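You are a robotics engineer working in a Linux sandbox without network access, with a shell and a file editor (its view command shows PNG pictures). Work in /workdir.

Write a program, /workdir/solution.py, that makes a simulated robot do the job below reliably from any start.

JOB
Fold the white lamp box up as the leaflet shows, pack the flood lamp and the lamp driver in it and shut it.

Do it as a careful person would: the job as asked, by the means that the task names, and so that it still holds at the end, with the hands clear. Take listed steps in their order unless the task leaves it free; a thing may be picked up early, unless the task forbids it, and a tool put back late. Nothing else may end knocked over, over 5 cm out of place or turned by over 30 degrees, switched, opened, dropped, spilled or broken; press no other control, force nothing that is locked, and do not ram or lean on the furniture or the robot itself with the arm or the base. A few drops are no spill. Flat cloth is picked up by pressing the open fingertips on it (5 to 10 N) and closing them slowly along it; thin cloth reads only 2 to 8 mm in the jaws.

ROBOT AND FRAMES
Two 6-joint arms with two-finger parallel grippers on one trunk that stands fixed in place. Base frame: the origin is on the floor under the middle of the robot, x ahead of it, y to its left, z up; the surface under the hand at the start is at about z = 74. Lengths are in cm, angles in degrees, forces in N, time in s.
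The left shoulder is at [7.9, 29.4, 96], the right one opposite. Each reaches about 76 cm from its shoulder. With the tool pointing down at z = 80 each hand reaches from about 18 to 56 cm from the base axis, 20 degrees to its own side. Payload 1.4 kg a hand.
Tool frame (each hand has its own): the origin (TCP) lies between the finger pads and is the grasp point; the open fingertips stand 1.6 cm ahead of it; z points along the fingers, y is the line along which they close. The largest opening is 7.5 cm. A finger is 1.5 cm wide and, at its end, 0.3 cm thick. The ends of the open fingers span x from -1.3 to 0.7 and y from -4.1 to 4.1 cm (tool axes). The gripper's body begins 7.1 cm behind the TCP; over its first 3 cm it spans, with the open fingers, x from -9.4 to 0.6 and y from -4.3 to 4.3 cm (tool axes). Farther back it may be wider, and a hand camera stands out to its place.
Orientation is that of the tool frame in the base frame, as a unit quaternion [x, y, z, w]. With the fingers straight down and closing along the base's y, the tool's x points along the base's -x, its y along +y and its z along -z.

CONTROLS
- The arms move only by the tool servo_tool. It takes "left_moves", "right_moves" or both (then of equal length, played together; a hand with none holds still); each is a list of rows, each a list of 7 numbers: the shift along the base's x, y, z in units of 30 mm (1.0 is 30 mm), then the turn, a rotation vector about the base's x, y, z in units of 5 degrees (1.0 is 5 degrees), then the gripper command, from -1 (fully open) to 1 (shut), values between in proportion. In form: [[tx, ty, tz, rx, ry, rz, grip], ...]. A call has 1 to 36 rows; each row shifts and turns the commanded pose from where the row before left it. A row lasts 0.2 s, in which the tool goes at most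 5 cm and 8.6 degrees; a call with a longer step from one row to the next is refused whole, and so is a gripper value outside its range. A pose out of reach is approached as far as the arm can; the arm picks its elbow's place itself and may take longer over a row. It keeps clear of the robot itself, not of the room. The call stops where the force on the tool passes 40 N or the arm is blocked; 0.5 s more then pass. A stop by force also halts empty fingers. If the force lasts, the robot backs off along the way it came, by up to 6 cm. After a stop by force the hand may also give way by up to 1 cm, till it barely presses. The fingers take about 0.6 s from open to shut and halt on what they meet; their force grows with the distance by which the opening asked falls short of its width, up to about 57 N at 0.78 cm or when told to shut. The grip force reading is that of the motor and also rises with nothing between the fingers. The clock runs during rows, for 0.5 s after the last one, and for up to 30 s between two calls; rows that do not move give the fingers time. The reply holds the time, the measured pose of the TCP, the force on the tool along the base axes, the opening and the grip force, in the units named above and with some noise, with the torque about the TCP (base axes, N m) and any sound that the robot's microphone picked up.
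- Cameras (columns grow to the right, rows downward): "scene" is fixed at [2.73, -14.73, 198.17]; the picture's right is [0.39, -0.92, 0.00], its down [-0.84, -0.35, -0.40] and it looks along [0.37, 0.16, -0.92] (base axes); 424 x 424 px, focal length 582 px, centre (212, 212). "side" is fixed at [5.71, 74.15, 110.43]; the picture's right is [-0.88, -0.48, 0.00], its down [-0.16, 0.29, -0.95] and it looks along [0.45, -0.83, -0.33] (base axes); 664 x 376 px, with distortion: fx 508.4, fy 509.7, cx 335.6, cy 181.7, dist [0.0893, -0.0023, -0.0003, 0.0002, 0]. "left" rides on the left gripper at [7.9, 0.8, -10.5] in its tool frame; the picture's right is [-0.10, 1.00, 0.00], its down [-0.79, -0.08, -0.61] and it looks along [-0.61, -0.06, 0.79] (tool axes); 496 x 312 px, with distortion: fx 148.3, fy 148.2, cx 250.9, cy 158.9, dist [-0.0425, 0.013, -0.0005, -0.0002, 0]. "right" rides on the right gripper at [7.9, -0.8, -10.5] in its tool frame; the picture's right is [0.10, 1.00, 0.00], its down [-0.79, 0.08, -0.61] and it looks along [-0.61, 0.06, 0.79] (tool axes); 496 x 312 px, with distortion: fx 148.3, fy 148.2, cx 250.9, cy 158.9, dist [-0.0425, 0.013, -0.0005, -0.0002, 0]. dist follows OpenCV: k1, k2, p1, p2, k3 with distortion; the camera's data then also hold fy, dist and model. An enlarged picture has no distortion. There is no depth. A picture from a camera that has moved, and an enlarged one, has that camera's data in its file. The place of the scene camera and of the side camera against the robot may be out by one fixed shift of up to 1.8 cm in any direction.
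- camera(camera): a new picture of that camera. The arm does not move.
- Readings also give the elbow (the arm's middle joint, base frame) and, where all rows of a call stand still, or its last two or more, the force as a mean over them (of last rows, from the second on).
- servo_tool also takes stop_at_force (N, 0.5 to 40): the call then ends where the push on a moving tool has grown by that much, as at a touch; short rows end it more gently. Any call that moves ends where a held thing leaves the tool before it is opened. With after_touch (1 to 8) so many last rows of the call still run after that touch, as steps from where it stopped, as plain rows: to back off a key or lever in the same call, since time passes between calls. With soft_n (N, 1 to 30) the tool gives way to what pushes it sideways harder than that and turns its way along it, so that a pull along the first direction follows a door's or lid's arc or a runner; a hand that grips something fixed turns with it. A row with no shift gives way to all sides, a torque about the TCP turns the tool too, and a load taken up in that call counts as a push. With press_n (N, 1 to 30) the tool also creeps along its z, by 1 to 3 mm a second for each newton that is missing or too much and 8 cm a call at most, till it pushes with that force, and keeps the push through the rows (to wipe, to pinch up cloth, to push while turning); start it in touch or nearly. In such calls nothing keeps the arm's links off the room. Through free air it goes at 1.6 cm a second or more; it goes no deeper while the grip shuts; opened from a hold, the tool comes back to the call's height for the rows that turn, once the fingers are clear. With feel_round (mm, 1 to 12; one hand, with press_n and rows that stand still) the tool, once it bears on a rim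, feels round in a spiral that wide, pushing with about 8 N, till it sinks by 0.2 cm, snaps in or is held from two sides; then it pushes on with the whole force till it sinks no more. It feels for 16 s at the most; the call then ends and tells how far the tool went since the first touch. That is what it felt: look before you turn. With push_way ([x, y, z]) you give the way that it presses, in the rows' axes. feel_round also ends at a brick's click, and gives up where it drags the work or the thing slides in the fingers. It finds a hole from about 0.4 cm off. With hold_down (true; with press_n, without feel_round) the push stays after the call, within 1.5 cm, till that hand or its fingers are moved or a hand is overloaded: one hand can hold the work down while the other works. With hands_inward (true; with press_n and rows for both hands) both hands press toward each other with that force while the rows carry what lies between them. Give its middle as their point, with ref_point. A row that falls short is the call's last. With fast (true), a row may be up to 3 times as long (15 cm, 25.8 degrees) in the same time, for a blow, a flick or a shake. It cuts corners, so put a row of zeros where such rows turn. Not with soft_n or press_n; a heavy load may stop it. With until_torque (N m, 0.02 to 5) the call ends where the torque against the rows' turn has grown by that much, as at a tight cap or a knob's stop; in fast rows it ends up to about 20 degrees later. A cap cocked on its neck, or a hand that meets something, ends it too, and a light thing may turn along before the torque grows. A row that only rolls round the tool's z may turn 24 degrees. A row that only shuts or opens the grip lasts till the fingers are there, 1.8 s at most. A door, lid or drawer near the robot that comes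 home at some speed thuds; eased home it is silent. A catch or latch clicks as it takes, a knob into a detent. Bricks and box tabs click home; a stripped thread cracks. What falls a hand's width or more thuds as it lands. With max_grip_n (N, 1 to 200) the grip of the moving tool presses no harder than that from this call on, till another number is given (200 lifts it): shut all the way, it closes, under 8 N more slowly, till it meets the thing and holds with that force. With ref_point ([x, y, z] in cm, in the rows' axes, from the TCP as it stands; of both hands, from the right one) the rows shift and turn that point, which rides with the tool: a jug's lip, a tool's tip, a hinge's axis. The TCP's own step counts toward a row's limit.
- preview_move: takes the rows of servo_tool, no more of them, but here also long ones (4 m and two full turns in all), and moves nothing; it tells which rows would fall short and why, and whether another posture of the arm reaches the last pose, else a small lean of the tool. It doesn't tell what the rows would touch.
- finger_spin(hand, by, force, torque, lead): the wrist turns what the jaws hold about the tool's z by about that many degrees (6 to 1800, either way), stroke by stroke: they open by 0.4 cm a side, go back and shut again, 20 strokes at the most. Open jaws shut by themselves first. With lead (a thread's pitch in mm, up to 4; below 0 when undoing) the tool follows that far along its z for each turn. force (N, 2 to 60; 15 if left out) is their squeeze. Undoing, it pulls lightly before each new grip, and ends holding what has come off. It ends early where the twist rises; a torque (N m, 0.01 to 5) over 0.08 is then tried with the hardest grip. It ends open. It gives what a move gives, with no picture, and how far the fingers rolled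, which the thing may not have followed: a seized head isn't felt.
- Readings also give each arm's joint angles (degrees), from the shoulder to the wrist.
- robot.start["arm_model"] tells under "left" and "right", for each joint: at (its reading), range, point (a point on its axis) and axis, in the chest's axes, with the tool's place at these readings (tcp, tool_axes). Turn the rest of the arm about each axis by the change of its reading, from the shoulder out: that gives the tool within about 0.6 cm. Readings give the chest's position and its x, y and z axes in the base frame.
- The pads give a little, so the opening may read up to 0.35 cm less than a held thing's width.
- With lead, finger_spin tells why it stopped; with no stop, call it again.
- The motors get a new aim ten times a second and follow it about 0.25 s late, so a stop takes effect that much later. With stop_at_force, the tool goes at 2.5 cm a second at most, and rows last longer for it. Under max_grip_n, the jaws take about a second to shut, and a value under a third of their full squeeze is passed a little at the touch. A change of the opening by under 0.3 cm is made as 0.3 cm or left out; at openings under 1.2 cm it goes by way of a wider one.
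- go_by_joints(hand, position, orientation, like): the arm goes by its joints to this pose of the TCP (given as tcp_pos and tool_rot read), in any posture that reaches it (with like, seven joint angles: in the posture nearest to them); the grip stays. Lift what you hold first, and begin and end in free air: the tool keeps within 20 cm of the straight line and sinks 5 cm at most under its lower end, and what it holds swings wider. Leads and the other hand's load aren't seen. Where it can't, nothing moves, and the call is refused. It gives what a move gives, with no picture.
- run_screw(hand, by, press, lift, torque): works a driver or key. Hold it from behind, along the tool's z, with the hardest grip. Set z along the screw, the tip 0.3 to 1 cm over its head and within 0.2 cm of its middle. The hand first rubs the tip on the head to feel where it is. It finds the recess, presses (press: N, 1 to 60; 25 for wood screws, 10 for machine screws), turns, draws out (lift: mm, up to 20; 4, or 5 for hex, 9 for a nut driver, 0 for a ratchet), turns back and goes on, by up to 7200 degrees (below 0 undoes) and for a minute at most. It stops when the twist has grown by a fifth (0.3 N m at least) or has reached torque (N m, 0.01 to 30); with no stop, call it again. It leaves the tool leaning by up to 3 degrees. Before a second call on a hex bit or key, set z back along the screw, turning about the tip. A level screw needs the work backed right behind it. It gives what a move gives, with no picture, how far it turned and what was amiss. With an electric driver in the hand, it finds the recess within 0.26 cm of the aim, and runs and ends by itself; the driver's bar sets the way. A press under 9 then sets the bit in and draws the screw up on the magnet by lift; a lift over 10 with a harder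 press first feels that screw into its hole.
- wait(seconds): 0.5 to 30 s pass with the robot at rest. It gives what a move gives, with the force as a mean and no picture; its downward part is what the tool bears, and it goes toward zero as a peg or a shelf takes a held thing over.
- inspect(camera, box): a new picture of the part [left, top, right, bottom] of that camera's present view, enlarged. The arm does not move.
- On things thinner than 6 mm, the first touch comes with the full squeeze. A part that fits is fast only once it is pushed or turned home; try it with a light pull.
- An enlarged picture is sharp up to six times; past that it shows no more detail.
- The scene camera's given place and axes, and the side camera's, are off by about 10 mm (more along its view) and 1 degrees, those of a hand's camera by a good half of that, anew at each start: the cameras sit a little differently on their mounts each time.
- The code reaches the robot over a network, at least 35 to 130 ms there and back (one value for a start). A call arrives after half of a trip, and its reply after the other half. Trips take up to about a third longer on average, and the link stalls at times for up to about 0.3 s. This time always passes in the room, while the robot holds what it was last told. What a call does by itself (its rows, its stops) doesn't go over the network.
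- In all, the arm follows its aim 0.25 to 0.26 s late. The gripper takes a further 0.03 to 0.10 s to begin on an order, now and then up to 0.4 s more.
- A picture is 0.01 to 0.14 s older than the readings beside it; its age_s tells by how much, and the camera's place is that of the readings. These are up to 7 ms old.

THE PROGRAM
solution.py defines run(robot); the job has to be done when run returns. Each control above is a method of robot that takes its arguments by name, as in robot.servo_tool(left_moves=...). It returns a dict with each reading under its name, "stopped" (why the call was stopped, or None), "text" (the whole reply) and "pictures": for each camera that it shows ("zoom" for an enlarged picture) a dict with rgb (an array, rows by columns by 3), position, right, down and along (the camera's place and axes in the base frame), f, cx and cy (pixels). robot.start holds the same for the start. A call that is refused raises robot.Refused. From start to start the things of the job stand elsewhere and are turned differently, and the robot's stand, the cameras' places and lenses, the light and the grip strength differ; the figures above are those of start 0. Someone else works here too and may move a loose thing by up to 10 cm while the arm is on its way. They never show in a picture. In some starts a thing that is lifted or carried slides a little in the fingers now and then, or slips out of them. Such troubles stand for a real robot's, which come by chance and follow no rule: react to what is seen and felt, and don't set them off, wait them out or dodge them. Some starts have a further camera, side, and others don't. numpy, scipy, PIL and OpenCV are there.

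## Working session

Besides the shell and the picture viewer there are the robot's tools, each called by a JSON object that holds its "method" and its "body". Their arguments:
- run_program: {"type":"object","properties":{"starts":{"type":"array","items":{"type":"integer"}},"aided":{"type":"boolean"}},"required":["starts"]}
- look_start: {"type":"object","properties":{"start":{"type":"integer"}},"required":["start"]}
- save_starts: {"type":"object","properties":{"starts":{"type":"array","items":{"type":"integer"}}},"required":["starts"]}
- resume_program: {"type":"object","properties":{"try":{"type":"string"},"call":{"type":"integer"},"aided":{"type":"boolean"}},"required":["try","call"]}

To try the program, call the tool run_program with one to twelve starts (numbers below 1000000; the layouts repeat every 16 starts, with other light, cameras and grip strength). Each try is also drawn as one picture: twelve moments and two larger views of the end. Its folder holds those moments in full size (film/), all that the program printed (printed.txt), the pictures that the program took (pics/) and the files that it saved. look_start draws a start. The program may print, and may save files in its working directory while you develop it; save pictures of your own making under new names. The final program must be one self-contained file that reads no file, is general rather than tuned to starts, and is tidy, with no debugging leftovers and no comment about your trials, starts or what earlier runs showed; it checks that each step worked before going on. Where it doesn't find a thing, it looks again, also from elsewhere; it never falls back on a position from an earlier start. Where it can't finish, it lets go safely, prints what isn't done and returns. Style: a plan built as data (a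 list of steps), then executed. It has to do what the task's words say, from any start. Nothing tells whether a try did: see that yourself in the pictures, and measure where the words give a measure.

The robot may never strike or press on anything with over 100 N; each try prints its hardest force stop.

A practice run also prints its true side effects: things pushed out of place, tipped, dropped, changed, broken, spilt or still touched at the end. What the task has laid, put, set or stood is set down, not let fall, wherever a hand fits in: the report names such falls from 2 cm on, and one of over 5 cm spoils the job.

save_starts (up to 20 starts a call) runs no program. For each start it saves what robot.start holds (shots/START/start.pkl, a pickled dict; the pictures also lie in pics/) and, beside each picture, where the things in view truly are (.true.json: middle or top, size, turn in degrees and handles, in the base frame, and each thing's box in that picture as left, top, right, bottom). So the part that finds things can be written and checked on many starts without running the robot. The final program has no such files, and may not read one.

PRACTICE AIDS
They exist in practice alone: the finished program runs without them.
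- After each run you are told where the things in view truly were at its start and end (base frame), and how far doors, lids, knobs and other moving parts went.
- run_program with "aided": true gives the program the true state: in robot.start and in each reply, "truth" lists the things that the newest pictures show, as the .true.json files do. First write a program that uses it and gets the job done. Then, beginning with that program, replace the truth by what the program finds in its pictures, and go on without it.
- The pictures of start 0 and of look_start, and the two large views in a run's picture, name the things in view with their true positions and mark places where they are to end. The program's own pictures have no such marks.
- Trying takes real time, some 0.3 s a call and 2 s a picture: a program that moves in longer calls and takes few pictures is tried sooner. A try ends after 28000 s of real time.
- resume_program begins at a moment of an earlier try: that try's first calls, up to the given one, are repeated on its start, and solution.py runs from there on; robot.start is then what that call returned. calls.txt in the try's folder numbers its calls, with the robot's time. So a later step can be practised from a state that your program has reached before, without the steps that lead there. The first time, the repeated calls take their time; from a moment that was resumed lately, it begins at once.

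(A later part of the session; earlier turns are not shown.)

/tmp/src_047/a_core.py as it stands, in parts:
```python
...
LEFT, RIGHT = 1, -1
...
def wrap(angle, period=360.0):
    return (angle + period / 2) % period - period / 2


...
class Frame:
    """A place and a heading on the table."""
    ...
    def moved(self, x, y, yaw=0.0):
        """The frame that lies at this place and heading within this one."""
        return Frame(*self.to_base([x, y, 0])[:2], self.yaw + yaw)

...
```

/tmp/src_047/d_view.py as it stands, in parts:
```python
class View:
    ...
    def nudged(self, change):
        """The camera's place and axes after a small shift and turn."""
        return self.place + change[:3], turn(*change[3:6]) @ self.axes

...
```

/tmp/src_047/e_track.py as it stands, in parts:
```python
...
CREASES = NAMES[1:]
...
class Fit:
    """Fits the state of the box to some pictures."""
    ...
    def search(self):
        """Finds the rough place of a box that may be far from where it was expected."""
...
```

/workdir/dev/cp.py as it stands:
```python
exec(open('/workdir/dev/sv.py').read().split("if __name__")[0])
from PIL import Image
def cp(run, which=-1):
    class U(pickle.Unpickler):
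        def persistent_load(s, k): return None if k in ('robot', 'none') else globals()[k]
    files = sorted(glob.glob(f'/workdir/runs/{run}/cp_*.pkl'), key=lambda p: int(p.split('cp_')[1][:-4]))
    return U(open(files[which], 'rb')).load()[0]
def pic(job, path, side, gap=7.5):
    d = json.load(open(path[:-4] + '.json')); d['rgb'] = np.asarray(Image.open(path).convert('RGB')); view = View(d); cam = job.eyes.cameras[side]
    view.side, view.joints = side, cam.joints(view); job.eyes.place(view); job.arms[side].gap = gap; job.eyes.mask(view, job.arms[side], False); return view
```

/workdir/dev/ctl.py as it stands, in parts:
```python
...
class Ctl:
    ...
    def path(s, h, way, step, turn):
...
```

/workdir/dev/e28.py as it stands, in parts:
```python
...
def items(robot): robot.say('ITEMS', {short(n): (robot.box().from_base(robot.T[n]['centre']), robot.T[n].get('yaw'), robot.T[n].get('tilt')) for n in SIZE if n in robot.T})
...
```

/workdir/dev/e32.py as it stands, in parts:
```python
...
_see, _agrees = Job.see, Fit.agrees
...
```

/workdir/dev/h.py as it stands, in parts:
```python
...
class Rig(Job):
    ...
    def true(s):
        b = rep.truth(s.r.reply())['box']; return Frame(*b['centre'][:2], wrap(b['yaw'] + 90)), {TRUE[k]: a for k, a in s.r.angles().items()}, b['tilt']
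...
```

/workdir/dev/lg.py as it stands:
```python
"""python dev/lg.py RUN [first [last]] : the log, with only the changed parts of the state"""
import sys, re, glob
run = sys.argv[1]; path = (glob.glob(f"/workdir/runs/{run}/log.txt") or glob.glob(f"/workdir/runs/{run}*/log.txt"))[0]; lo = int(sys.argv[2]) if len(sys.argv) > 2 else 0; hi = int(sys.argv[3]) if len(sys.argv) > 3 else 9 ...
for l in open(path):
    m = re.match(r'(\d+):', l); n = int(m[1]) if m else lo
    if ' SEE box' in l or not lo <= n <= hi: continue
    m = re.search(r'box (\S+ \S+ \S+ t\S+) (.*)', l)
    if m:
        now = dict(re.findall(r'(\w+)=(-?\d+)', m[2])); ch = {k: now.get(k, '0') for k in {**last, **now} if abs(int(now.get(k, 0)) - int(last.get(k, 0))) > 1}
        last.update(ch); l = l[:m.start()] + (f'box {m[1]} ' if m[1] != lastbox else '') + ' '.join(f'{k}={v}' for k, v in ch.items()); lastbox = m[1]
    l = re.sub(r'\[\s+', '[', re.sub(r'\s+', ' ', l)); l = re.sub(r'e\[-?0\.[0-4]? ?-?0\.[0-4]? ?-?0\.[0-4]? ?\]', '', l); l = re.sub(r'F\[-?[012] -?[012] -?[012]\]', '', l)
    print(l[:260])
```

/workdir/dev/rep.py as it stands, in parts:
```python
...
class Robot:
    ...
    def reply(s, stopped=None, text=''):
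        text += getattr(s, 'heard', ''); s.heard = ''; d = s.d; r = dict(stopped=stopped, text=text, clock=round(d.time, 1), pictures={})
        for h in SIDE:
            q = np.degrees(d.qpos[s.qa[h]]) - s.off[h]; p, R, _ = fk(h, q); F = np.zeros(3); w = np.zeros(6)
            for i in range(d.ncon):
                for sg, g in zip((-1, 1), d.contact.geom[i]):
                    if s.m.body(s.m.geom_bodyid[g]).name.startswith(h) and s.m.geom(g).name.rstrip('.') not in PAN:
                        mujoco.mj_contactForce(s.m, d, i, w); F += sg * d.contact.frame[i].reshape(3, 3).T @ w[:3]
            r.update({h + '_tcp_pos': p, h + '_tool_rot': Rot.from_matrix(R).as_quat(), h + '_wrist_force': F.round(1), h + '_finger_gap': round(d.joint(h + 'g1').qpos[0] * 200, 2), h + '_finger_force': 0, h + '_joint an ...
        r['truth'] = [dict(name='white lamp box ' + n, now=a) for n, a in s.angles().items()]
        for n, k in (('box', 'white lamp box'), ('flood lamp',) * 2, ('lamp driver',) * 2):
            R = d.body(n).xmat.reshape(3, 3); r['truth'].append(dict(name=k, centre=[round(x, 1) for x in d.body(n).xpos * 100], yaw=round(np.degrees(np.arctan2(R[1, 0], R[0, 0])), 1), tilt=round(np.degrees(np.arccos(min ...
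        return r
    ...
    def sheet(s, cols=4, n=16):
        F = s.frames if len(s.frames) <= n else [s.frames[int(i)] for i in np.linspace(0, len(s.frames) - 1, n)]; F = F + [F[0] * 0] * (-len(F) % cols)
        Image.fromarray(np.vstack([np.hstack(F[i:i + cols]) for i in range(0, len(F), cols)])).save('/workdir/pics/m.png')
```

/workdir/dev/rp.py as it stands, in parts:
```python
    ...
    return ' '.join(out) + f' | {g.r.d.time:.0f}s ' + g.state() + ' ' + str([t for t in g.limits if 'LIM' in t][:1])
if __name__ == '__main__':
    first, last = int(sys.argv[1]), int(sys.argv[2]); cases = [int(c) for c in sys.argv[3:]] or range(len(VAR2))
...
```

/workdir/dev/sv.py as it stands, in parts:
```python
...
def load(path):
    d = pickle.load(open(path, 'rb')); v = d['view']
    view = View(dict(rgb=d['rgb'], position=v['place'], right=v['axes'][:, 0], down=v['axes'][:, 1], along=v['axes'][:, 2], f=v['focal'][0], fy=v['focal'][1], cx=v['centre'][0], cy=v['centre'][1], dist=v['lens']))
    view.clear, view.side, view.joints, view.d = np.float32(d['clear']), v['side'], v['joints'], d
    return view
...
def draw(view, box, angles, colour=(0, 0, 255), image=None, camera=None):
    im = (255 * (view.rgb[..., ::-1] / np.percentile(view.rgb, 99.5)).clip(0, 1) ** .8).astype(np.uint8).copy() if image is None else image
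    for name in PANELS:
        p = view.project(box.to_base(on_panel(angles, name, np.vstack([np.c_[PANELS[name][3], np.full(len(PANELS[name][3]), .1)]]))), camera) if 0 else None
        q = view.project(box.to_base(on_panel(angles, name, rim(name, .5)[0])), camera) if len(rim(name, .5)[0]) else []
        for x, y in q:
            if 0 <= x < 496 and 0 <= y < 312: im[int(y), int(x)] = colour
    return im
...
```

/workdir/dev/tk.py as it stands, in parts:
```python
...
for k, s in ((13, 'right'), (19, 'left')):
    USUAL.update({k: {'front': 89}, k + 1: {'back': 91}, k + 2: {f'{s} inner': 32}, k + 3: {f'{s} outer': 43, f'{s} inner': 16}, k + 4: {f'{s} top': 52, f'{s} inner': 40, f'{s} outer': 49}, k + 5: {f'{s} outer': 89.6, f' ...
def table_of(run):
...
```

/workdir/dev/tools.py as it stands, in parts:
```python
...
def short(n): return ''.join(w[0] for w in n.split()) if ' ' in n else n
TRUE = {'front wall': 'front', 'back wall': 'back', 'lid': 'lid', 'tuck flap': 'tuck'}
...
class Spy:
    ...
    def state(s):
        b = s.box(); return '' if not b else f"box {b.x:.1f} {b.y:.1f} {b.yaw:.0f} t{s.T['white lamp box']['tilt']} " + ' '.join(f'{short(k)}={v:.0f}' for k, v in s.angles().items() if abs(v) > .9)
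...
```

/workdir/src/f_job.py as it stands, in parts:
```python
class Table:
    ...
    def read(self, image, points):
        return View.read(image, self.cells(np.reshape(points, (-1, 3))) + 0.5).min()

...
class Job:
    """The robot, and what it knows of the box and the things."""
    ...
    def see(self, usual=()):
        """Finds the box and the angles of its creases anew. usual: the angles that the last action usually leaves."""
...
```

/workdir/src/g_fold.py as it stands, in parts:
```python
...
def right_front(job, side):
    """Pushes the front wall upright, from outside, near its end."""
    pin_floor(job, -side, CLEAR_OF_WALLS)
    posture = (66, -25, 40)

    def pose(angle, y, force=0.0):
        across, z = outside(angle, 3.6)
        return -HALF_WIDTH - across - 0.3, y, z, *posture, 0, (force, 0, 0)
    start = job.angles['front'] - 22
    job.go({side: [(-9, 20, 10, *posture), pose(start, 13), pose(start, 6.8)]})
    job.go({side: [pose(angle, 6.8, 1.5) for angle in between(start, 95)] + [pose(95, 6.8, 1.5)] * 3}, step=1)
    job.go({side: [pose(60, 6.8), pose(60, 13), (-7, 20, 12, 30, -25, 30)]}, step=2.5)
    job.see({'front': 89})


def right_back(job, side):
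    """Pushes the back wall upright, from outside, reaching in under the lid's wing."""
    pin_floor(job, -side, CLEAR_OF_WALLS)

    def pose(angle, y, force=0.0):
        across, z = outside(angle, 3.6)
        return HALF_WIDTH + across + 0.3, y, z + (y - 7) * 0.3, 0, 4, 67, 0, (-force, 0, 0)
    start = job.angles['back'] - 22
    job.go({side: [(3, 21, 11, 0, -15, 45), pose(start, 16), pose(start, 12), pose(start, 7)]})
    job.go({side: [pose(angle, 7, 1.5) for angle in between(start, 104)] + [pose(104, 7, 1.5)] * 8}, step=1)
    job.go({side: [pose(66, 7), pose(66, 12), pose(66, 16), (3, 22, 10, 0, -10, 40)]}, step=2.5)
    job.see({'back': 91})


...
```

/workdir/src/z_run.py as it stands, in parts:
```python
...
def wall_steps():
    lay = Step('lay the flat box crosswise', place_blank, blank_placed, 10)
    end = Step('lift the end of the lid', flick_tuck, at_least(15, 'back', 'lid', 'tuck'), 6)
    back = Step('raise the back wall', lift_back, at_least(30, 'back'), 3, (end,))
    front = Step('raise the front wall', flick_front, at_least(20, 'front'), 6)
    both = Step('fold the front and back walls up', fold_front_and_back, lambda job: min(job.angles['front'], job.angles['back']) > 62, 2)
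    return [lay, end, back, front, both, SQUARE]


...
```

```bash
cd /workdir && cat > dev/ts.py <<'E'
"""python dev/ts.py RUN[:n,n] ... : Job.see replayed on saved pictures (first look only), from the state the program had"""
exec(open('/workdir/dev/cp.py').read())
cv2.setNumThreads(1)
def usual_of(title):
    s = 'left' if 'left' in title else 'right'
    if 'end of the lid' in title: return {'tuck': 36}
    if 'raise the back' in title: return {'back': 43, 'tuck': 8}
    if 'raise the front' in title: return {'front': 35}
    if 'front and back' in title: return {'front': 82, 'back': 88, **{n: -14 for n in CREASES if 'ear' in n}}
    if ' ear in' in title: return {title[9:-3]: 90}
    if 'front wall upright' in title: return {'front': 89}
    if 'back wall upright' in title: return {'back': 91}
    if 'lift the end' in title: return {f'{s} inner': 32}
    if 'raise the' in title: return {f'{s} outer': 43, f'{s} inner': 16}
    if 'crease' in title: return {f'{s} top': 52, f'{s} inner': 40, f'{s} outer': 49}
    if 'roll' in title or 'lock' in title: return {f'{s} outer': 90, f'{s} top': 90, f'{s} inner': 90}
    if 'wing' in title: return {f'{s} wing': 86}
    if 'tuck' in title: return {'tuck': 65}
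    if 'shut' in title: return {'lid': 91, 'tuck': 88}
    return {}
def cases(run):
    L = [l.split() for l in open(f'/workdir/runs/{run}/log.txt') if re.match(r'\d+:\d+s (DO|SAW|FAILED|ALL|  [lr]\[)', l)]
    out, title, step = [], '', 0
    for i, l in enumerate(L):
        if l[1] == 'DO': step, title = int(l[2]), ' '.join(l[3:])
        if l[1] != 'SAW': continue
        n = int(l[0].split(':')[0]); looks = len([w for w in l if re.match(r'\d\.\d+/', w)])
        final = i + 1 == len(L) or L[i + 1][1] in ('DO', 'FAILED', 'ALL')
        nxt = next((int(m[2]) for m in L[i + 1:] if m[1] == 'DO'), 99)
        k = nxt if final and ('roll' in title or 'lock' in title) else step
        files = sorted((f for f in glob.glob(f'/workdir/runs/{run}/v_*1.pkl') if int(os.path.basename(f)[2:5]) <= n))[-2:]
        out.append(dict(run=run, n=n, step=step, title=title, usual=usual_of(title) if final else {}, locked={s for s, m in ((RIGHT, 19), (LEFT, 26)) if k > m}, files=files))
    return out
class Enough(Exception): pass
JOBS = {}
def replay(c, pictures=False):
    if c['run'] not in JOBS: JOBS[c['run']] = cp(c['run'], 0)
    job = JOBS[c['run']]; views = [load(f) for f in c['files']]; d = views[0].d; T = d['truth']; b = T['white lamp box']
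    job.box, job.angles, job.locked = Frame(*d['box']), dict(d['angles']), c['locked']
    true_box = Frame(*d['gauge']).moved(*b['centre'][:2], wrap(b['yaw'] + 90)); true = {**dict.fromkeys(CREASES, 0), **{v: T['white lamp box ' + k]['now'] for k, v in TRUE.items() if 'white lamp box ' + k in T}}
    job.eyes.look = lambda side: views[side == RIGHT]
    def stop(): raise Enough
    job.let_go = stop; fits = []
    if not hasattr(Fit, '_agrees'): Fit._agrees = Fit.agrees
    Fit.agrees = lambda f: (fits.append(f), f._agrees())[1]
    t = time.process_time(); ok = True
    try: job.see(c['usual'])
    except Enough: ok = False
    fit = fits[-1]; tv = np.r_[true_box.x, true_box.y, true_box.yaw, [true[n] for n in CREASES]]; err = fit.state - tv; err[2] = wrap(err[2])
    for side in ('left', 'right'): i = 3 + CREASES.index(side + ' top'); err[i + 1] += err[i]; err[i] = 0
    r = dict(c, ok=ok, err=err, true=tv, quality=getattr(fit, 'quality', (0, 0)), time=time.process_time() - t, fit=fit if pictures else None, views=views if pictures else None)
    if pictures: r['ims'] = [draw(p.view, Frame(*fit.state[:3]), dict(zip(CREASES, fit.state[3:])), camera=p.view.nudged(p.nudge)) for p in fit.pictures]
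    return r
def show(r, limit=8):
    bad = {short(n): f"{r['true'][3 + i]:.0f}{r['err'][3 + i]:+.0f}" for i, n in enumerate(CREASES) if abs(r['err'][3 + i]) > limit}
    if bad or not r['ok'] or np.hypot(*r['err'][:2]) > 1 or abs(r['err'][2]) > 2.5 or r['fit']:
        print(r['run'][:3] + '_' + r['run'][9:], r['n'], 'step', r['step'], 'F' if r['usual'] else ' ', r['err'][:3], *[f'{k}:{v}' for k, v in bad.items()], f"{r['quality'][0]:.3f}/{r['quality'][1]:.2f}", '' if r['ok'] else 'REJECTED')
if __name__ == '__main__':
    from multiprocessing import Pool
    C, pictures = [], ':' in sys.argv[1]
    for a in sys.argv[1:]:
        for d in sorted(glob.glob('/workdir/runs/' + a.split(':')[0])): C += [c for c in cases(os.path.basename(d)) if not pictures or str(c['n']) in a.split(':')[1].split(',')]
    if pictures: R = [replay(c, True) for c in C]; sheet(sum((r['ims'] for r in R), []), 2, 1.5 if len(R) < 4 else 1)
    else:
        with Pool(2) as p: R = p.map(replay, C, 8)
    for r in R: show(r, float(os.environ.get('LIMIT', 8)))
    E = np.array([r['err'] for r in R if r['ok']] or [np.zeros(19)]); print(len(R), 'rms', np.sqrt((E[:, :3] ** 2).mean(0)).round(2), {short(n): round(v, 1) for n, v in zip(CREASES, np.sqrt((E[:, 3:] ** 2).mean(0)))}, f"{np.mean([r['time'] for r in R]):.1f}s")
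E
export OMP_NUM_THREADS=1; time python dev/ts.py '051_*'
```

```text
051_64 80 step 6 F [-0.5 -2.2  5.9] front:8+24 0.052/0.26 REJECTED
051_64 213 step 23 F [-0.2 -0.3 -0.4] lfe:97-11 0.001/0.67 
051_64 255 step 27   [-0.8 -0.1 -0. ] tuck:-1+14 0.001/0.76 
051_64 258 step 28   [-0.8 -0.1 -0.1] tuck:-1+16 0.001/0.76 
051_64 272 step 28   [-0.7 -0.1 -0.1] tuck:-1+17 0.001/0.76 
051_64 277 step 29   [0.1 0.2 0.3] tuck:-1+17 0.000/0.56 
051_64 284 step 29 F [0.  0.1 0.2] tuck:-1+14 0.000/0.72 
051_64 303 step 31 F [-0.2  0.  -0.7] rw:163-75 0.000/0.75 
051_65 226 step 27   [-0.7  0.   0.3] tuck:3+9 0.001/0.80 
051_65 240 step 27   [-0.9 -0.   0.4] tuck:-2+17 0.002/0.79 
051_65 243 step 28   [-0.8 -0.1  0.5] tuck:-2+18 0.002/0.79 
051_65 257 step 28   [-0.7 -0.2  0.7] tuck:-2+18 0.002/0.79 
051_65 262 step 29   [-0.1  0.3  0.6] tuck:-2+18 0.001/0.58 
051_65 269 step 29 F [-0.   0.2  1.6] tuck:-2+17 0.003/0.73 
051_65 275 step 30 F [-0.2  0.4  0.9] rw:-1+8 0.002/0.75 
051_65 288 step 31 F [-0.1 -0.1 -0.6] rw:162-71 0.000/0.76 
051_66 69 step 6 F [ 0.  -0.7  4.6] back:40+14 front:7+13 0.038/0.38 REJECTED
051_66 140 step 13 F [-0.2  0.3  0.1] lid:-0-9 0.000/0.67 
051_66 306 step 31 F [-0.   0.2 -0.1] rw:163-78 0.000/0.68 
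051_67 85 step 7   [-0.5  0.  -0.1] back:165-67 lbe:-67+34 rbe:-67+36 0.110/0.55 REJECTED
051_67 94 step 7   [-0.4 -0.  -0.1] back:167-66 lbe:-75+38 rbe:-75+39 0.125/0.59 REJECTED
051_67 103 step 7 F [ -2.2 -10.8  -0.5] back:167-53 front:17+69 lfe:1-15 lbe:-76+62 rfe:0-14 rbe:-76+74 0.190/0.44 REJECTED
051_69 70 step 6 F [-1.  -1.7  2.2] back:41+23 front:10+16 0.040/0.23 REJECTED
051_69 75 step 6   [-0.5  0.1  0.8] lfe:1-20 lbe:0-24 0.002/0.81 
051_69 82 step 6 F [-0.6 -0.1  1.3] lfe:1-18 lbe:0-22 0.001/0.72 
051_69 93 step 7 F [-0.5  0.2 -0. ] front:79+9 lfe:-12-9 0.000/0.81 
051_69 213 step 23 F [-0.3 -0.2  0.3] lfe:94-11 0.001/0.72 
051_69 236 step 25 F [-0.2 -0.2  0.1] lo:88-38 li:78-34 0.001/0.71 
051_69 252 step 25 F [-0.2 -0.2  0.3] li:101+9 0.001/0.71 
051_69 279 step 27   [-1.1 -0.   0.6] tuck:-2+12 0.001/0.75 
051_69 282 step 28   [-0.8 -0.1  0.7] tuck:-2+12 0.000/0.77 
051_69 326 step 31 F [-0.4 -0.3 -0.2] rw:162-74 0.001/0.77 
051_71 89 step 5 F [-4.4 -4.8 -1.1] back:6+42 tuck:44-38 0.031/0.42 REJECTED
051_74 77 step 6 F [-0.4  3.1 -6.1] front:7+29 0.106/0.28 REJECTED
051_74 152 step 13 F [-0.3  0.1  0.8] front:90-33 0.000/0.67 
051_74 157 step 13 F [-0.3  0.1  0.8] front:90-33 0.000/0.67 
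051_74 162 step 13 F [-0.3  0.1  0.7] front:90-33 0.000/0.66 
051_75 94 step 7 F [-0.1  0.2 -0.3] front:79+10 0.000/0.83 
051_75 301 step 31 F [-0.1 -0.2 -0.8] rw:158-73 0.002/0.78 
051_77 81 step 6 F [-0.4  3.2 -7.9] back:40+13 front:5+31 0.102/0.29 REJECTED
051_77 252 step 27   [-0.8  0.1 -0.4] tuck:-0+12 0.001/0.74 
051_77 255 step 28   [-0.8  0.1 -0.1] tuck:-0+14 0.001/0.76 
051_77 269 step 28   [-0.9  0.  -0.2] tuck:-0+15 0.003/0.76 
051_77 274 step 29   [-0.4  0.2 -0.5] tuck:-0+15 0.000/0.61 
051_77 281 step 29 F [-0.4  0.1  0.5] tuck:-0+14 0.000/0.76 
051_77 299 step 31 F [-0.5  0.  -0.5] rw:164-77 0.004/0.77 
051_78 94 step 6 F [-0.2  2.5 -7.7] front:9+28 0.041/0.26 REJECTED
051_78 272 step 27   [-0.7 -0.  -0.1] tuck:-1+11 0.000/0.77 
051_78 275 step 28   [-0.6 -0.  -0.1] tuck:-1+12 0.000/0.79 
051_78 291 step 28   [-0.5  0.  -0.1] tuck:-1+12 0.000/0.79 
051_78 296 step 29   [-0.2  0.2 -0.3] tuck:-1+12 0.000/0.56 
051_78 303 step 29 F [-0.2  0.1  0. ] tuck:-1+9 0.001/0.75 
051_78 321 step 31 F [-0.2 -0.3 -1.5] rw:163-75 0.000/0.75 
051_79 83 step 8   [-0.2 -0.  -0.7] front:89-19 0.002/0.78 
051_79 184 step 23 F [-0.1 -0.2 -0.5] lfe:97-13 0.001/0.72 
051_79 272 step 31 F [-0.2 -0.  -0.6] rw:161-75 0.000/0.73 
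341 rms [0.3 0.2 0.6] {'back': np.float64(1.0), 'front': np.float64(3.6), 'lid': np.float64(1.9), 'tuck': np.float64(4.2), 'lfe': np.float64(3.0), 'lbe': np.float64(2.2), 'lw': np.float64(2.2), 'lo': np.float64(2.5), 'lt': np.float64(0.0), 'li': np.float64(2.4), 'rfe': np.float64(1.4), 'rbe': np.float64(1.8), 'rw': np.float64(11.8), 'ro': np.float64(1.4), 'rt': np.float64(0.0), 'ri': np.float64(1.6)} 0.9s
real	2m38.774s
user	5m9.912s
sys	0m2.058s
```

```bash
cd /workdir && export OMP_NUM_THREADS=1; python dev/ts.py 051_start74:152 051_start79:83 051_start64:255,303
```

```text
051_74 152 step 13 F [-0.3  0.1  0.8] front:90-33 0.000/0.67 
051_79 83 step 8   [-0.2 -0.  -0.7] front:89-19 0.002/0.78 
051_64 255 step 27   [-0.8 -0.1 -0. ] tuck:-1+14 0.001/0.76 
051_64 303 step 31 F [-0.2  0.  -0.7] rw:163-75 0.000/0.75 
4 rms [0.5 0.1 0.6] {'back': np.float64(0.4), 'front': np.float64(19.0), 'lid': np.float64(1.3), 'tuck': np.float64(7.4), 'lfe': np.float64(2.5), 'lbe': np.float64(1.0), 'lw': np.float64(2.3), 'lo': np.float64(1.1), 'lt': np.float64(0.0), 'li': np.float64(0.7), 'rfe': np.float64(2.0), 'rbe': np.float64(2.1), 'rw': np.float64(37.7), 'ro': np.float64(1.6), 'rt': np.float64(0.0), 'ri': np.float64(1.2)} 0.8s
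```

View /workdir/pics/m.png

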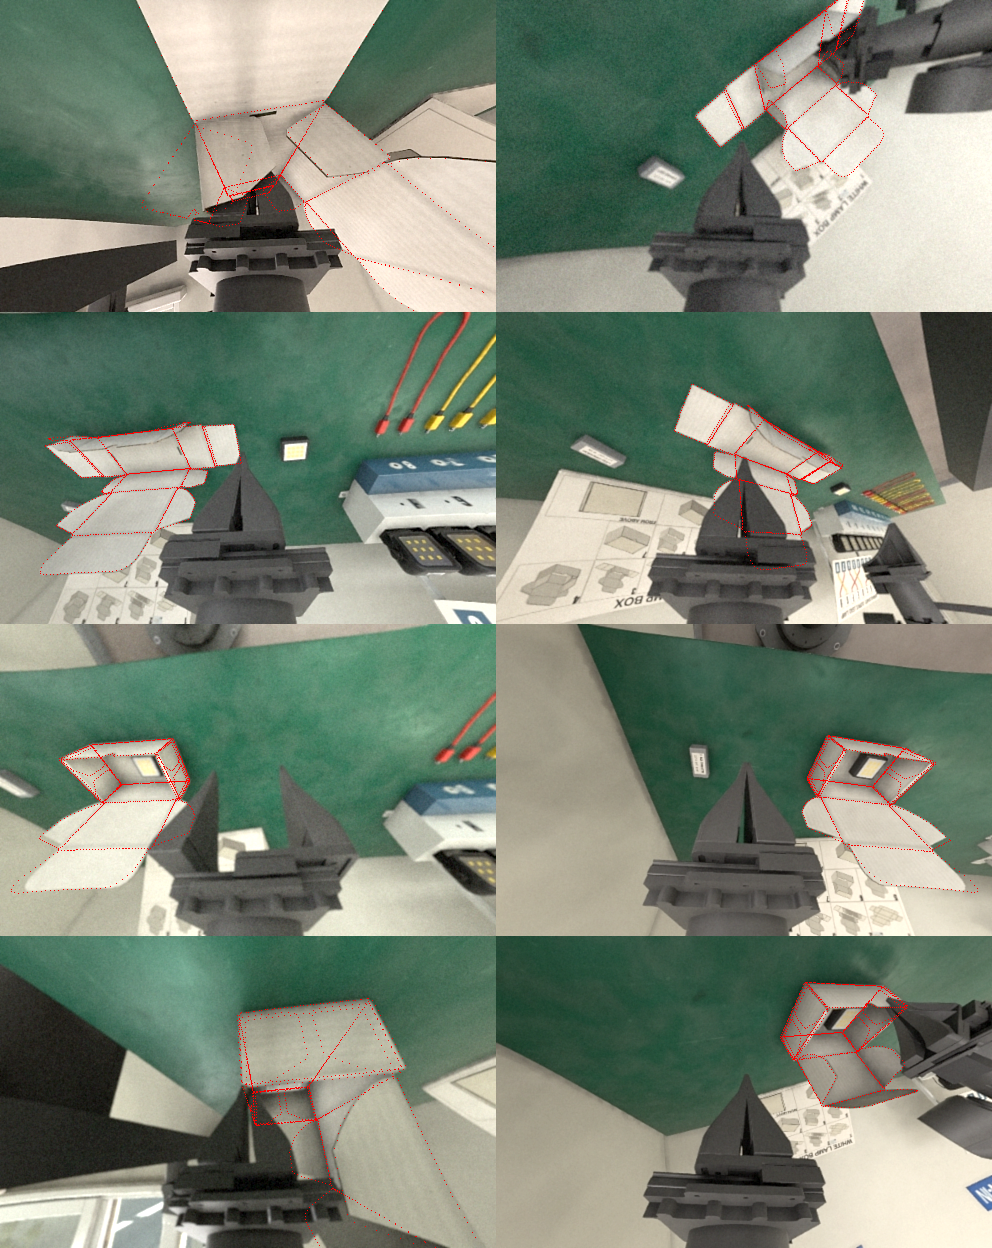

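```bash
cd /workdir && export OMP_NUM_THREADS=1; cat > /tmp/g1.py <<'E'
exec(open('/workdir/dev/ts.py').read().split("if __name__")[0])
ims=[]
for run,n in (('051_start74',152),('051_start75',150),('051_start66',140),('051_start69',236)):
    c=min(cases(run),key=lambda c:abs(c['n']-n)); r=replay(c,True)
    for p in r['fit'].pictures:
        v=p.view; w=np.percentile(v.light,97)
        ims+=[(255*(v.rgb[...,::-1]/w/1.1).clip(0,1)).astype(np.uint8), cv2.applyColorMap(np.uint8(np.clip((v.green+0.05)/0.25,0,1)*255),cv2.COLORMAP_JET), cv2.cvtColor(np.uint8(p.hiding*127+127),cv2.COLOR_GRAY2BGR)]
sheet(ims,6,0.6)
E
python /tmp/g1.py; python - <<'E'
import glob,re
for d in sorted(glob.glob('/workdir/runs/04[57]_*')+glob.glob('/workdir/runs/051_*')):
    L=open(d+'/log.txt').read().split('\n'); out=[]
    for i,l in enumerate(L):
        if re.search('DO \d+ raise the front',l):
            j=next((k for k in range(i+1,len(L)) if ' DO ' in L[k] or 'FAILED' in L[k]),len(L))
            M=[x for x in L[i:j] if re.match(r'\d+:\d+s   [lr]\[',x)][-4:]
            if len(M)<4: continue
            f=lambda x:(re.search(r'front=(\d+)',x) or [0,0])[1]
            g=re.sub(r'\s+',' ',M[1].split('box')[0].split('s  ')[1]); h=re.sub(r'\s+',' ',M[0].split('box')[0].split('s  ')[1])
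            b=[re.search(r'box (\S+ \S+ \S+)',x)[1] for x in (M[0],M[1],M[3])]
            print(d[-11:].strip('s/'),g,b[0],'>',b[1],'>',b[2],[f(x) for x in M])
E
```

```text
045_start1  r[-10.8 -2.6 -0.3]e[ 0.1 0.8 -0.3]F[ -2 -12 5]  39.3 -3.2 87 > 39.3 -3.2 87 > 39.3 -3.2 87 [0, 0, '77', '38']
045_start14  l[-11. 2.6 -0.4]e[ 0.1 -0.6 -0.4]F[-2 13 4]  33.6 2.8 -91 > 33.6 2.8 -91 > 33.6 2.8 -91 [0, 0, '77', '37']
045_start2  r[-10.9 -2.6 -0.3]e[ 0.2 0.7 -0.3]F[ -3 -12 6]  34.0 -2.7 88 > 34.0 -2.7 88 > 34.0 -2.7 88 [0, 0, '74', '36']
045_start4  r[-10.7 -2.8 -0.3]e[ 0.2 1. -0.3]F[ 1 -12 6]  34.0 -3.0 97 > 34.0 -3.0 97 > 34.0 -2.9 97 [0, 0, '74', '35']
045_start7  l[-10.7 2.6 -0.4]e[ 0. -0.9 -0.4]F[-2 12 4]  34.3 2.6 -92 > 34.3 2.6 -92 > 34.3 2.6 -92 [0, 0, '30', '30']
047_start0  r[-10.6 -2.8 0.1]e[0.4 1. 0.1]F[ -3 -11 2]  34.7 -3.7 86 > 34.8 -3.1 87 > 34.9 -2.9 88 [0, '2', '29', '29']
047_start10  l[-14.2 2.3 4.8]e[-0.3 0.6 -0.2]F[ 2 -1 -2]  36.5 0.9 -80 > 36.5 0.9 -80 > 36.5 0.9 -80 ['7', '7', '7', '7']
047_start10  l[-11. 3. 0.1]e[ 0.6 -0.5 0.1]F[-4 13 3]  36.5 0.9 -80 > 36.5 0.9 -80 > 36.5 0.9 -80 ['7', '10', '40', '40']
047_start11  r[-10.3 -3. -0. ]e[ 0.7 1.2 -0. ]F[ -3 -11 1]  35.3 -2.5 81 > 35.4 -2.0 82 > 35.4 -1.7 82 [0, '1', '28', '28']
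047_start13  l[-13.9 2.3 4.5]e[-0.3 0.3 -0.5]F[-1 0 1]  36.1 2.0 -88 > 36.1 2.0 -88 > 36.1 2.0 -88 ['7', '7', '7', '7']
047_start13  l[-11.2 2.8 0.2]e[ 0.3 -0.4 0.2]F[-1 14 2]  36.1 2.0 -88 > 36.1 1.9 -88 > 36.1 1.9 -88 ['7', '9', '86', '42']
047_start15  l[-13.9 2.5 4.9]e[-0.1 0.3 -0.1]F[0 0 1]  31.7 3.0 -84 > 31.7 3.0 -84 > 31.7 3.0 -84 ['10', '10', '10', '10']
047_start15  l[-10.8 3.2 0.2]e[ 0.8 -0.7 0.2]F[-2 14 2]  31.7 3.0 -84 > 31.7 3.0 -84 > 31.7 3.0 -84 ['10', '12', '79', '40']
047_start3  r[-14.1 -2.7 5. ]e[ 0.2 -0.5 0. ]F[ 0 -1 1]  33.8 -3.3 89 > 33.8 -3.3 89 > 33.8 -3.3 89 ['10', '10', '10', '10']
047_start3  r[-10.9 -2.7 -0. ]e[ 0.3 0.6 -0. ]F[ -1 -13 3]  33.8 -3.3 89 > 33.8 -3.3 89 > 33.8 -3.3 89 ['10', '12', '79', '40']
047_start6  r[-10.8 -2.5 0.1]e[0.1 0.8 0.1]F[ -2 -13 1]  34.4 -2.6 88 > 34.4 -2.5 88 > 34.4 -2.5 88 [0, '2', '76', '36']
047_start8  r[-13.7 -2.7 4.9]e[ 0.2 -0.1 -0.1]F[1 0 1]  33.5 -2.0 91 > 33.5 -2.0 91 > 33.5 -2.0 91 ['9', '9', '9', '9']
047_start8  r[-11. -2.9 0.1]e[0.4 0.6 0.1]F[ -2 -13 1]  33.5 -2.0 91 > 33.5 -1.9 91 > 33.5 -1.9 91 ['9', '12', '79', '40']
047_start9  r[-14. -2.5 5. ]e[-0.1 -0.4 -0. ]F[0 0 1]  35.8 -3.0 87 > 35.8 -3.0 87 > 35.8 -3.0 87 ['8', '8', '8', '8']
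047_start9  r[-10.6 -3.1 0.2]e[0.7 0.9 0.2]F[ -2 -13 3]  35.8 -2.9 87 > 35.9 -2.3 88 > 36.0 -2.0 89 ['8', '11', '70', '37']
051_start64  r[-14. -2.6 5. ]e[ 0.1 -0.4 -0. ]F[0 0 1]  35.1 -3.0 87 > 35.1 -3.0 87 > 35.1 -3.0 87 ['8', '8', '8', '8']
051_start64  r[-11.1 -2.7 -0.1]e[ 0.2 0.5 -0.1]F[ -3 -13 2]  35.1 -3.0 87 > 35.1 -2.9 87 > 35.1 -2.9 87 ['8', '9', '78', '38']
051_start65  r[-10.8 -2.7 -0.1]e[ 0.3 0.8 -0.1]F[ -3 -14 0]  40.5 -3.1 86 > 40.5 -3.1 86 > 40.5 -3.1 86 [0, '1', '32', '32']
051_start66  r[-14.1 -2.3 4.7]e[-0.3 -0.4 -0.3]F[1 0 0]  34.0 -2.0 84 > 34.0 -2.0 84 > 34.0 -2.0 84 ['7', '7', '7', '7']
051_start66  r[-11. -2.8 0.2]e[0.4 0.6 0.2]F[ -3 -14 3]  34.0 -2.0 84 > 34.1 -2.0 85 > 34.1 -2.0 85 ['7', '9', '78', '38']
051_start67  r[-10.7 -3. 0. ]e[0.6 0.8 0. ]F[ -2 -14 0]  32.2 -2.9 84 > 32.2 -2.9 84 > 32.2 -2.9 84 [0, '2', '15', '15']
051_start69  r[-13.9 -2.5 5.1]e[ 0. -0.3 0.1]F[0 0 0]  34.5 -3.2 87 > 34.5 -3.2 87 > 34.5 -3.2 87 ['10', '10', '10', '10']
051_start69  r[-10.5 -3. -0. ]e[ 0.6 1.1 -0. ]F[ -1 -12 3]  34.5 -3.2 87 > 34.6 -2.5 88 > 34.6 -2.4 88 ['10', '11', '71', '35']
051_start74  l[-14. 2.5 4.9]e[ 0. 0.4 -0.1]F[0 0 0]  35.2 3.1 -90 > 35.2 3.1 -90 > 35.2 3.1 -90 ['7', '7', '7', '7']
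051_start74  l[-10.9 2.7 0.1]e[ 0.2 -0.7 0.1]F[-1 12 2]  35.2 3.1 -90 > 35.2 3.1 -90 > 35.2 3.0 -90 ['7', '10', '76', '37']
051_start75  r[-10.3 -3.1 -0. ]e[ 0.7 1.3 -0. ]F[ -2 -11 0]  34.4 -2.9 84 > 34.5 -2.4 85 > 34.5 -2.3 85 [0, '1', '28', '28']
051_start77  l[-14.2 2.3 4.8]e[-0.2 0.6 -0.2]F[0 0 0]  35.7 2.9 -88 > 35.7 2.9 -88 > 35.7 2.9 -88 ['5', '5', '5', '5']
051_start77  l[-10.6 2.9 0.4]e[ 0.4 -1. 0.4]F[-3 10 1]  35.7 2.9 -88 > 35.8 2.4 -89 > 35.8 2.2 -89 ['5', '9', '32', '32']
051_start78  l[-14.1 2.6 4.8]e[ 0. 0.5 -0.2]F[1 0 0]  35.2 2.5 -87 > 35.2 2.5 -87 > 35.2 2.5 -87 ['9', '9', '9', '9']
051_start78  l[-10.7 3.3 0.2]e[ 0.8 -0.8 0.2]F[-2 14 2]  35.2 2.5 -87 > 35.2 2.5 -87 > 35.2 2.5 -87 ['9', '9', '80', '37']
051_start79  l[-11. 3.1 0. ]e[ 0.6 -0.6 0. ]F[-2 13 0]  33.4 2.5 -90 > 33.4 2.5 -90 > 33.4 2.5 -90 [0, '2', '33', '33']<stdin>:5: SyntaxWarning: invalid escape sequence '\d'
```

View /workdir/pics/m.png

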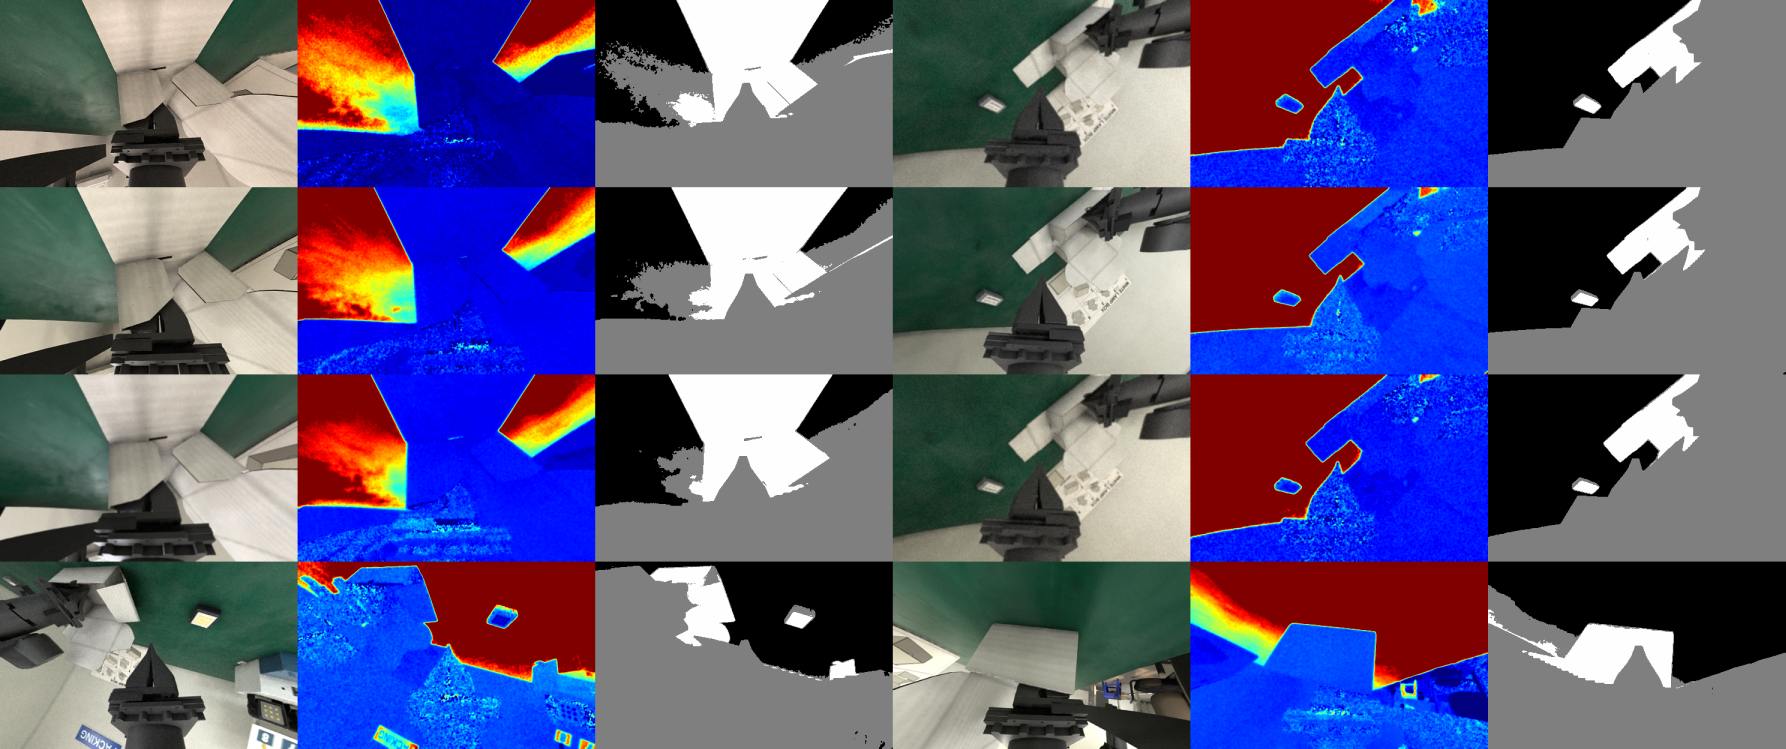

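```bash
cd /workdir && ls runs/045_start1 | grep -v '^v_\|^cp_' ; grep -n -A22 "def flick(" runs/045_start1/solution.py 2>/dev/null | head -60; grep -n -B1 -A14 "def flick" dev/steps.py | head -50
```

```text
calls.txt
film
film.png
joints.pkl
log.txt
pics
printed.txt
solution.py
973:def flick(job, side, frame, x, edge, radius, ahead=0):
974-    """A fingertip pushes against a flat panel's cut edge and carries it up by friction."""
975-    def pose(y, z, push=0, press=0):
976-        return x, y, z, 0, ahead * np.clip((z - 2) / 2.5, 0, 1), -5, 0, (0, -push, -press)
977-    y = edge + FINGER_HALF
978-    job.go({side: [pose(y + 1, 2), pose(y + 1, 1)]}, frame)
979-    job.go({side: [pose(y + 1, 0), pose(y + 1, 0, 0, 5), pose(y, 0, 10, 5)]}, frame, step=0.45)
980-    z = frame.from_base(job.arms[side].pose().tip)[2]
981-    way = [pose(y, z, 10, press) for press in (3.5, 2, 0.5, -1)]
982-    way += [pose(y + radius * (cos(angle) - 1), z + radius * sin(angle), push) for angle, push in ((10, 10), (20, 10), (30, 10), (45, 9), (62, 5))]
983-    job.go({side: way + [pose(y - 0.85 * radius, 0.8 * radius, 1)]}, frame, step=2)
984-    job.go({side: [pose(y - 0.5 * radius, 0.95 * radius), (x, y + 2, 5, 0, ahead / 2, 30)]}, frame)
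985-
986-
987-def hoist(job, side, frame, x, ahead, crease, edge, angle):
988-    """Pinches the raised end of a row of panels, swings the row up about its first crease, drawn taut, and lets it back."""
989-    def pose(at, pull, gap=0.0, beyond=0.0):
990-        radius = edge - crease - 1.8 + beyond
991-        return (x, crease + radius * cos(at), radius * sin(at), 0, ahead * min(at / 50, 1), np.interp(at, (10, 100), (45, 0)), gap,
992-                (0, pull * cos(at), pull * sin(at)))
993-    job.go({side: [(x, edge + 0.6, 5.1, 0, 0, 45, 4), (x, edge - 2.2, 2.3, 0, 0, 45, 4)]}, frame, step=2)
994-    job.go({side: [(x, edge - 2.2, 2.3, 0, 0, 45, gap) for gap in (3, 2, 1, 0, 0, 0)]}, frame, max_grip_n=200)
995-    job.go({side: [pose(at, 5) for at in between(20, angle, 10)] + [pose(angle, 5)] + [pose(at, 3) for at in between(angle, 55, 20)]}, frame, step=2.5)
```

```bash
cd /workdir && for r in 045_start2 051_start66 051_start77 051_start71; do echo == $r; python dev/lg.py $r | awk '/DO [0-9]+ (lift the end of the lid|raise the front)/{p=1} /DO [0-9]+ (raise the back|fold the front)/{p=0} p' | grep -v SAW; done
```

```text
== 045_start2
33:46s DO 4 lift the end of the lid 
34:48s r[1.5 0.4 6.8] l[29.1 0. 9.1] 
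35:49s r[1.6 0.4 0.8] 
36:51s r[1.3 0.4 -0.3]e[-0.4 -0.1 -0.5]F[0 2 14] 
39:53s l[28.1 -0. 1.1] 
40:56s l[26.6 -0.2 -0.3]e[0.2 -0.7 -0.3]F[0 12 5] 
41:58s l[23.2 -0.3 5.1]e[0.4 0.6 0.6]F[-1 4 3] tuck=69
42:60s l[29.6 0.1 5. ] tuck=32
50:72s DO 6 raise the front wall 
51:74s r[-8.4 -0.4 9.1] 
52:78s l[1.7 -0.2 5.8] r[-15.1 -2.3 9.1] 
53:79s l[1.4 -0.2 0.9] 
54:81s l[1.6 -0.3 -0.2]F[0 -2 12] 
57:82s r[-12.6 -2.2 0.8] 
58:85s r[-10.9 -2.6 -0.3]e[0.2 0.7 -0.3]F[-3 -12 6] 
59:88s r[-6.8 -2.8 5.7]e[0.3 -0.5 0.7]F[-1 -2 3] front=74
60:90s r[-14. -2.6 4.9] front=36
== 051_start66
34:44s DO 4 lift the end of the lid 
35:47s r[1.5 0.3 6.9] l[29.1 0.1 9.1] 
36:48s r[1.4 0.6 0.9]e[-0.6 0. -0.1] 
37:50s r[1.2 0.4 -0.1]e[-0.5 -0.2 -0.3]F[-1 0 15] 
40:52s l[28.3 0.1 1. ] 
41:54s l[28.2 0. -0.2]F[-1 1 10] 
42:57s l[26.4 -0.1 -0.2]e[-0. -0.8 -0.2]F[0 11 0] 
43:60s l[23.1 -0.1 5.1]e[0.1 0.6 0.6]F[-1 3 3] tuck=69
44:61s l[29.5 0.3 5. ] tuck=32
52:74s DO 6 raise the front wall 
53:77s r[-8.6 -0.3 9. ] 
54:81s l[1.8 -0.3 5.8] r[-15.1 -2.5 9.1] 
55:82s l[1.7 -0.4 1. ] 
56:84s l[1.9 -0.5 -0.1]F[-1 0 14] 
59:86s r[-12.6 -2.4 0.8] 
60:88s r[-12.5 -2.7 -0.3]F[-2 -1 13] 
61:91s r[-10.3 -3.4 0.2]e[1. 1.1 0.2]F[-2 -13 1] box 34.0 -2.1 84 t0 back=40 front=2
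62:94s r[-5.6 -2.8 5. ]e[0.3 0.7 0. ] box 34.0 -2.0 84 t0 front=7
63:95s r[-14.1 -2.3 4.7] 
66:100s l[20.3 -0.4 23.1] 
67:102s l[25.8 5.1 16.1] r[-21.3 -0.7 16.1] 
69:102s DO 6 raise the front wall 
70:112s l[1.8 -0.3 5.7] r[-14.9 -2.7 9. ] 
71:114s l[1.5 -0.5 0.9] 
72:116s l[1.8 -0.6 -0.1]F[0 -1 14] 
75:118s r[-12.8 -2.2 0.8] 
76:120s r[-12.6 -2.4 -0.3]F[0 -1 12] 
77:122s r[-11. -2.8 0.2]e[0.4 0.6 0.2]F[-3 -14 3] box 34.1 -2.0 85 t0 front=9
78:125s r[-6.4 -2.9 5.8]e[0.4 -0.1 0.8] front=78
79:127s r[-14.1 -2.3 4.6] front=38
== 051_start77
46:66s DO 4 lift the end of the lid 
47:69s l[1.4 -0.2 7.1] r[29.2 -0.1 9.2] 
48:70s l[1.5 -0.3 1.1] 
49:72s l[1.3 -0.3 -0.2]F[2 -1 15] 
52:74s r[28.2 -0.2 1.3] 
53:76s r[28.1 -0.1 -0.3]F[2 -2 10] 
54:79s r[26.6 0. -0.1]e[-0. 0.7 -0.1]F[-1 -11 1] 
55:82s r[23.1 0. 5.2]e[0.1 -0.6 0.7]F[-2 -2 4] tuck=72
56:83s r[29.6 -0.1 4.9] tuck=34
64:97s DO 6 raise the front wall 
65:100s l[-8.2 0.3 9.1] 
66:104s r[1.6 0.2 5.6] l[-15.1 2.4 9.1] 
67:105s r[1.5 0.2 0.8] 
68:107s r[1.6 0.3 -0.1]F[0 2 14] 
71:110s l[-12.6 2.3 1. ] 
72:112s l[-12.6 2.5 -0.3]F[1 0 10] 
73:114s l[-10.3 3.2 0.3]e[0.8 -1.3 0.3]F[-2 11 0] box 35.7 3.0 -88 t0 back=40 front=2
74:117s l[-5.8 2.8 5.2]e[0.3 -0.6 0.3] box 35.7 2.9 -88 t0 front=5
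75:119s l[-14.2 2.3 4.8]e[-0.2 0.6 -0.2] 
78:124s r[20.1 0.2 23.1] 
79:126s l[-20.1 -0.8 16.2] r[27.7 -4.2 16.2] 
81:126s DO 6 raise the front wall 
82:139s r[1.6 0.3 5.9] l[-15. 2.7 9. ] 
83:140s r[1.4 0.4 1. ] 
84:142s r[1.7 0.2 -0.1]F[1 3 12] 
87:145s l[-12.7 2.2 0.9] 
88:147s l[-12.6 2.5 -0.3]F[2 -1 12] 
89:150s l[-10.6 2.9 0.4]e[0.4 -1. 0.4]F[-3 10 1] box 35.8 2.4 -89 t0 front=9
90:152s l[-5.4 2.9 5.3]e[0.4 -0.9 0.3] box 35.8 2.2 -89 t0 front=32
91:154s l[-14.1 2.6 4.9]e[0.1 0.5 -0.1] 
== 051_start71
46:63s DO 4 lift the end of the lid 
47:66s l[1.4 -0.2 6.9] r[29.3 -0.3 9. ] 
48:67s l[1.7 -0.4 1. ] 
49:69s l[1.4 -0.4 -0.1]F[-1 -2 14] 
52:71s r[28.3 0.1 0.9] 
53:73s r[28.3 0.2 -0.3]F[-1 -1 9] 
54:76s TEXT stopped in row 9 (left hand): the force on the tool passed its limit at 40 N (the readings are from after the stop); the commanded pose is now the measured one 
55:78s l[1. 0.3 -0.2]F[1 0 18] box 34.4 4.5 -97 t0 
55:78s r[26.4 0.3 -0.2] 
56:80s r[22.1 0.2 4.8] 
57:82s r[29.7 -0.2 4.8]e[-0.2 -0.5 -0.2] 
59:82s DO 4 lift the end of the lid 
60:85s r[28.5 -0.3 0.9] 
61:87s r[28.4 0.2 -0.3]F[2 1 13] 
62:90s r[26.6 0.2 -0.2]e[0.3 0.6 -0.2]F[-2 -12 0] 
63:93s r[22.1 0.1 4.5] tuck=5
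64:94s r[29.8 -0.2 4.9]e[-0.3 -0.5 -0.1] 
66:94s DO 4 lift the end of the lid 
67:97s r[28.6 -0.2 1.1] 
68:99s r[28.5 0.1 -0.3]F[0 1 9] 
69:102s r[26.7 0.5 -0.1]e[0.5 0.5 -0.1]F[-2 -13 2] 
70:105s r[22.8 0.4 4.8] tuck=75
71:107s r[29.8 -0.2 4.9]e[-0.2 -0.5 -0.1] tuck=35
```

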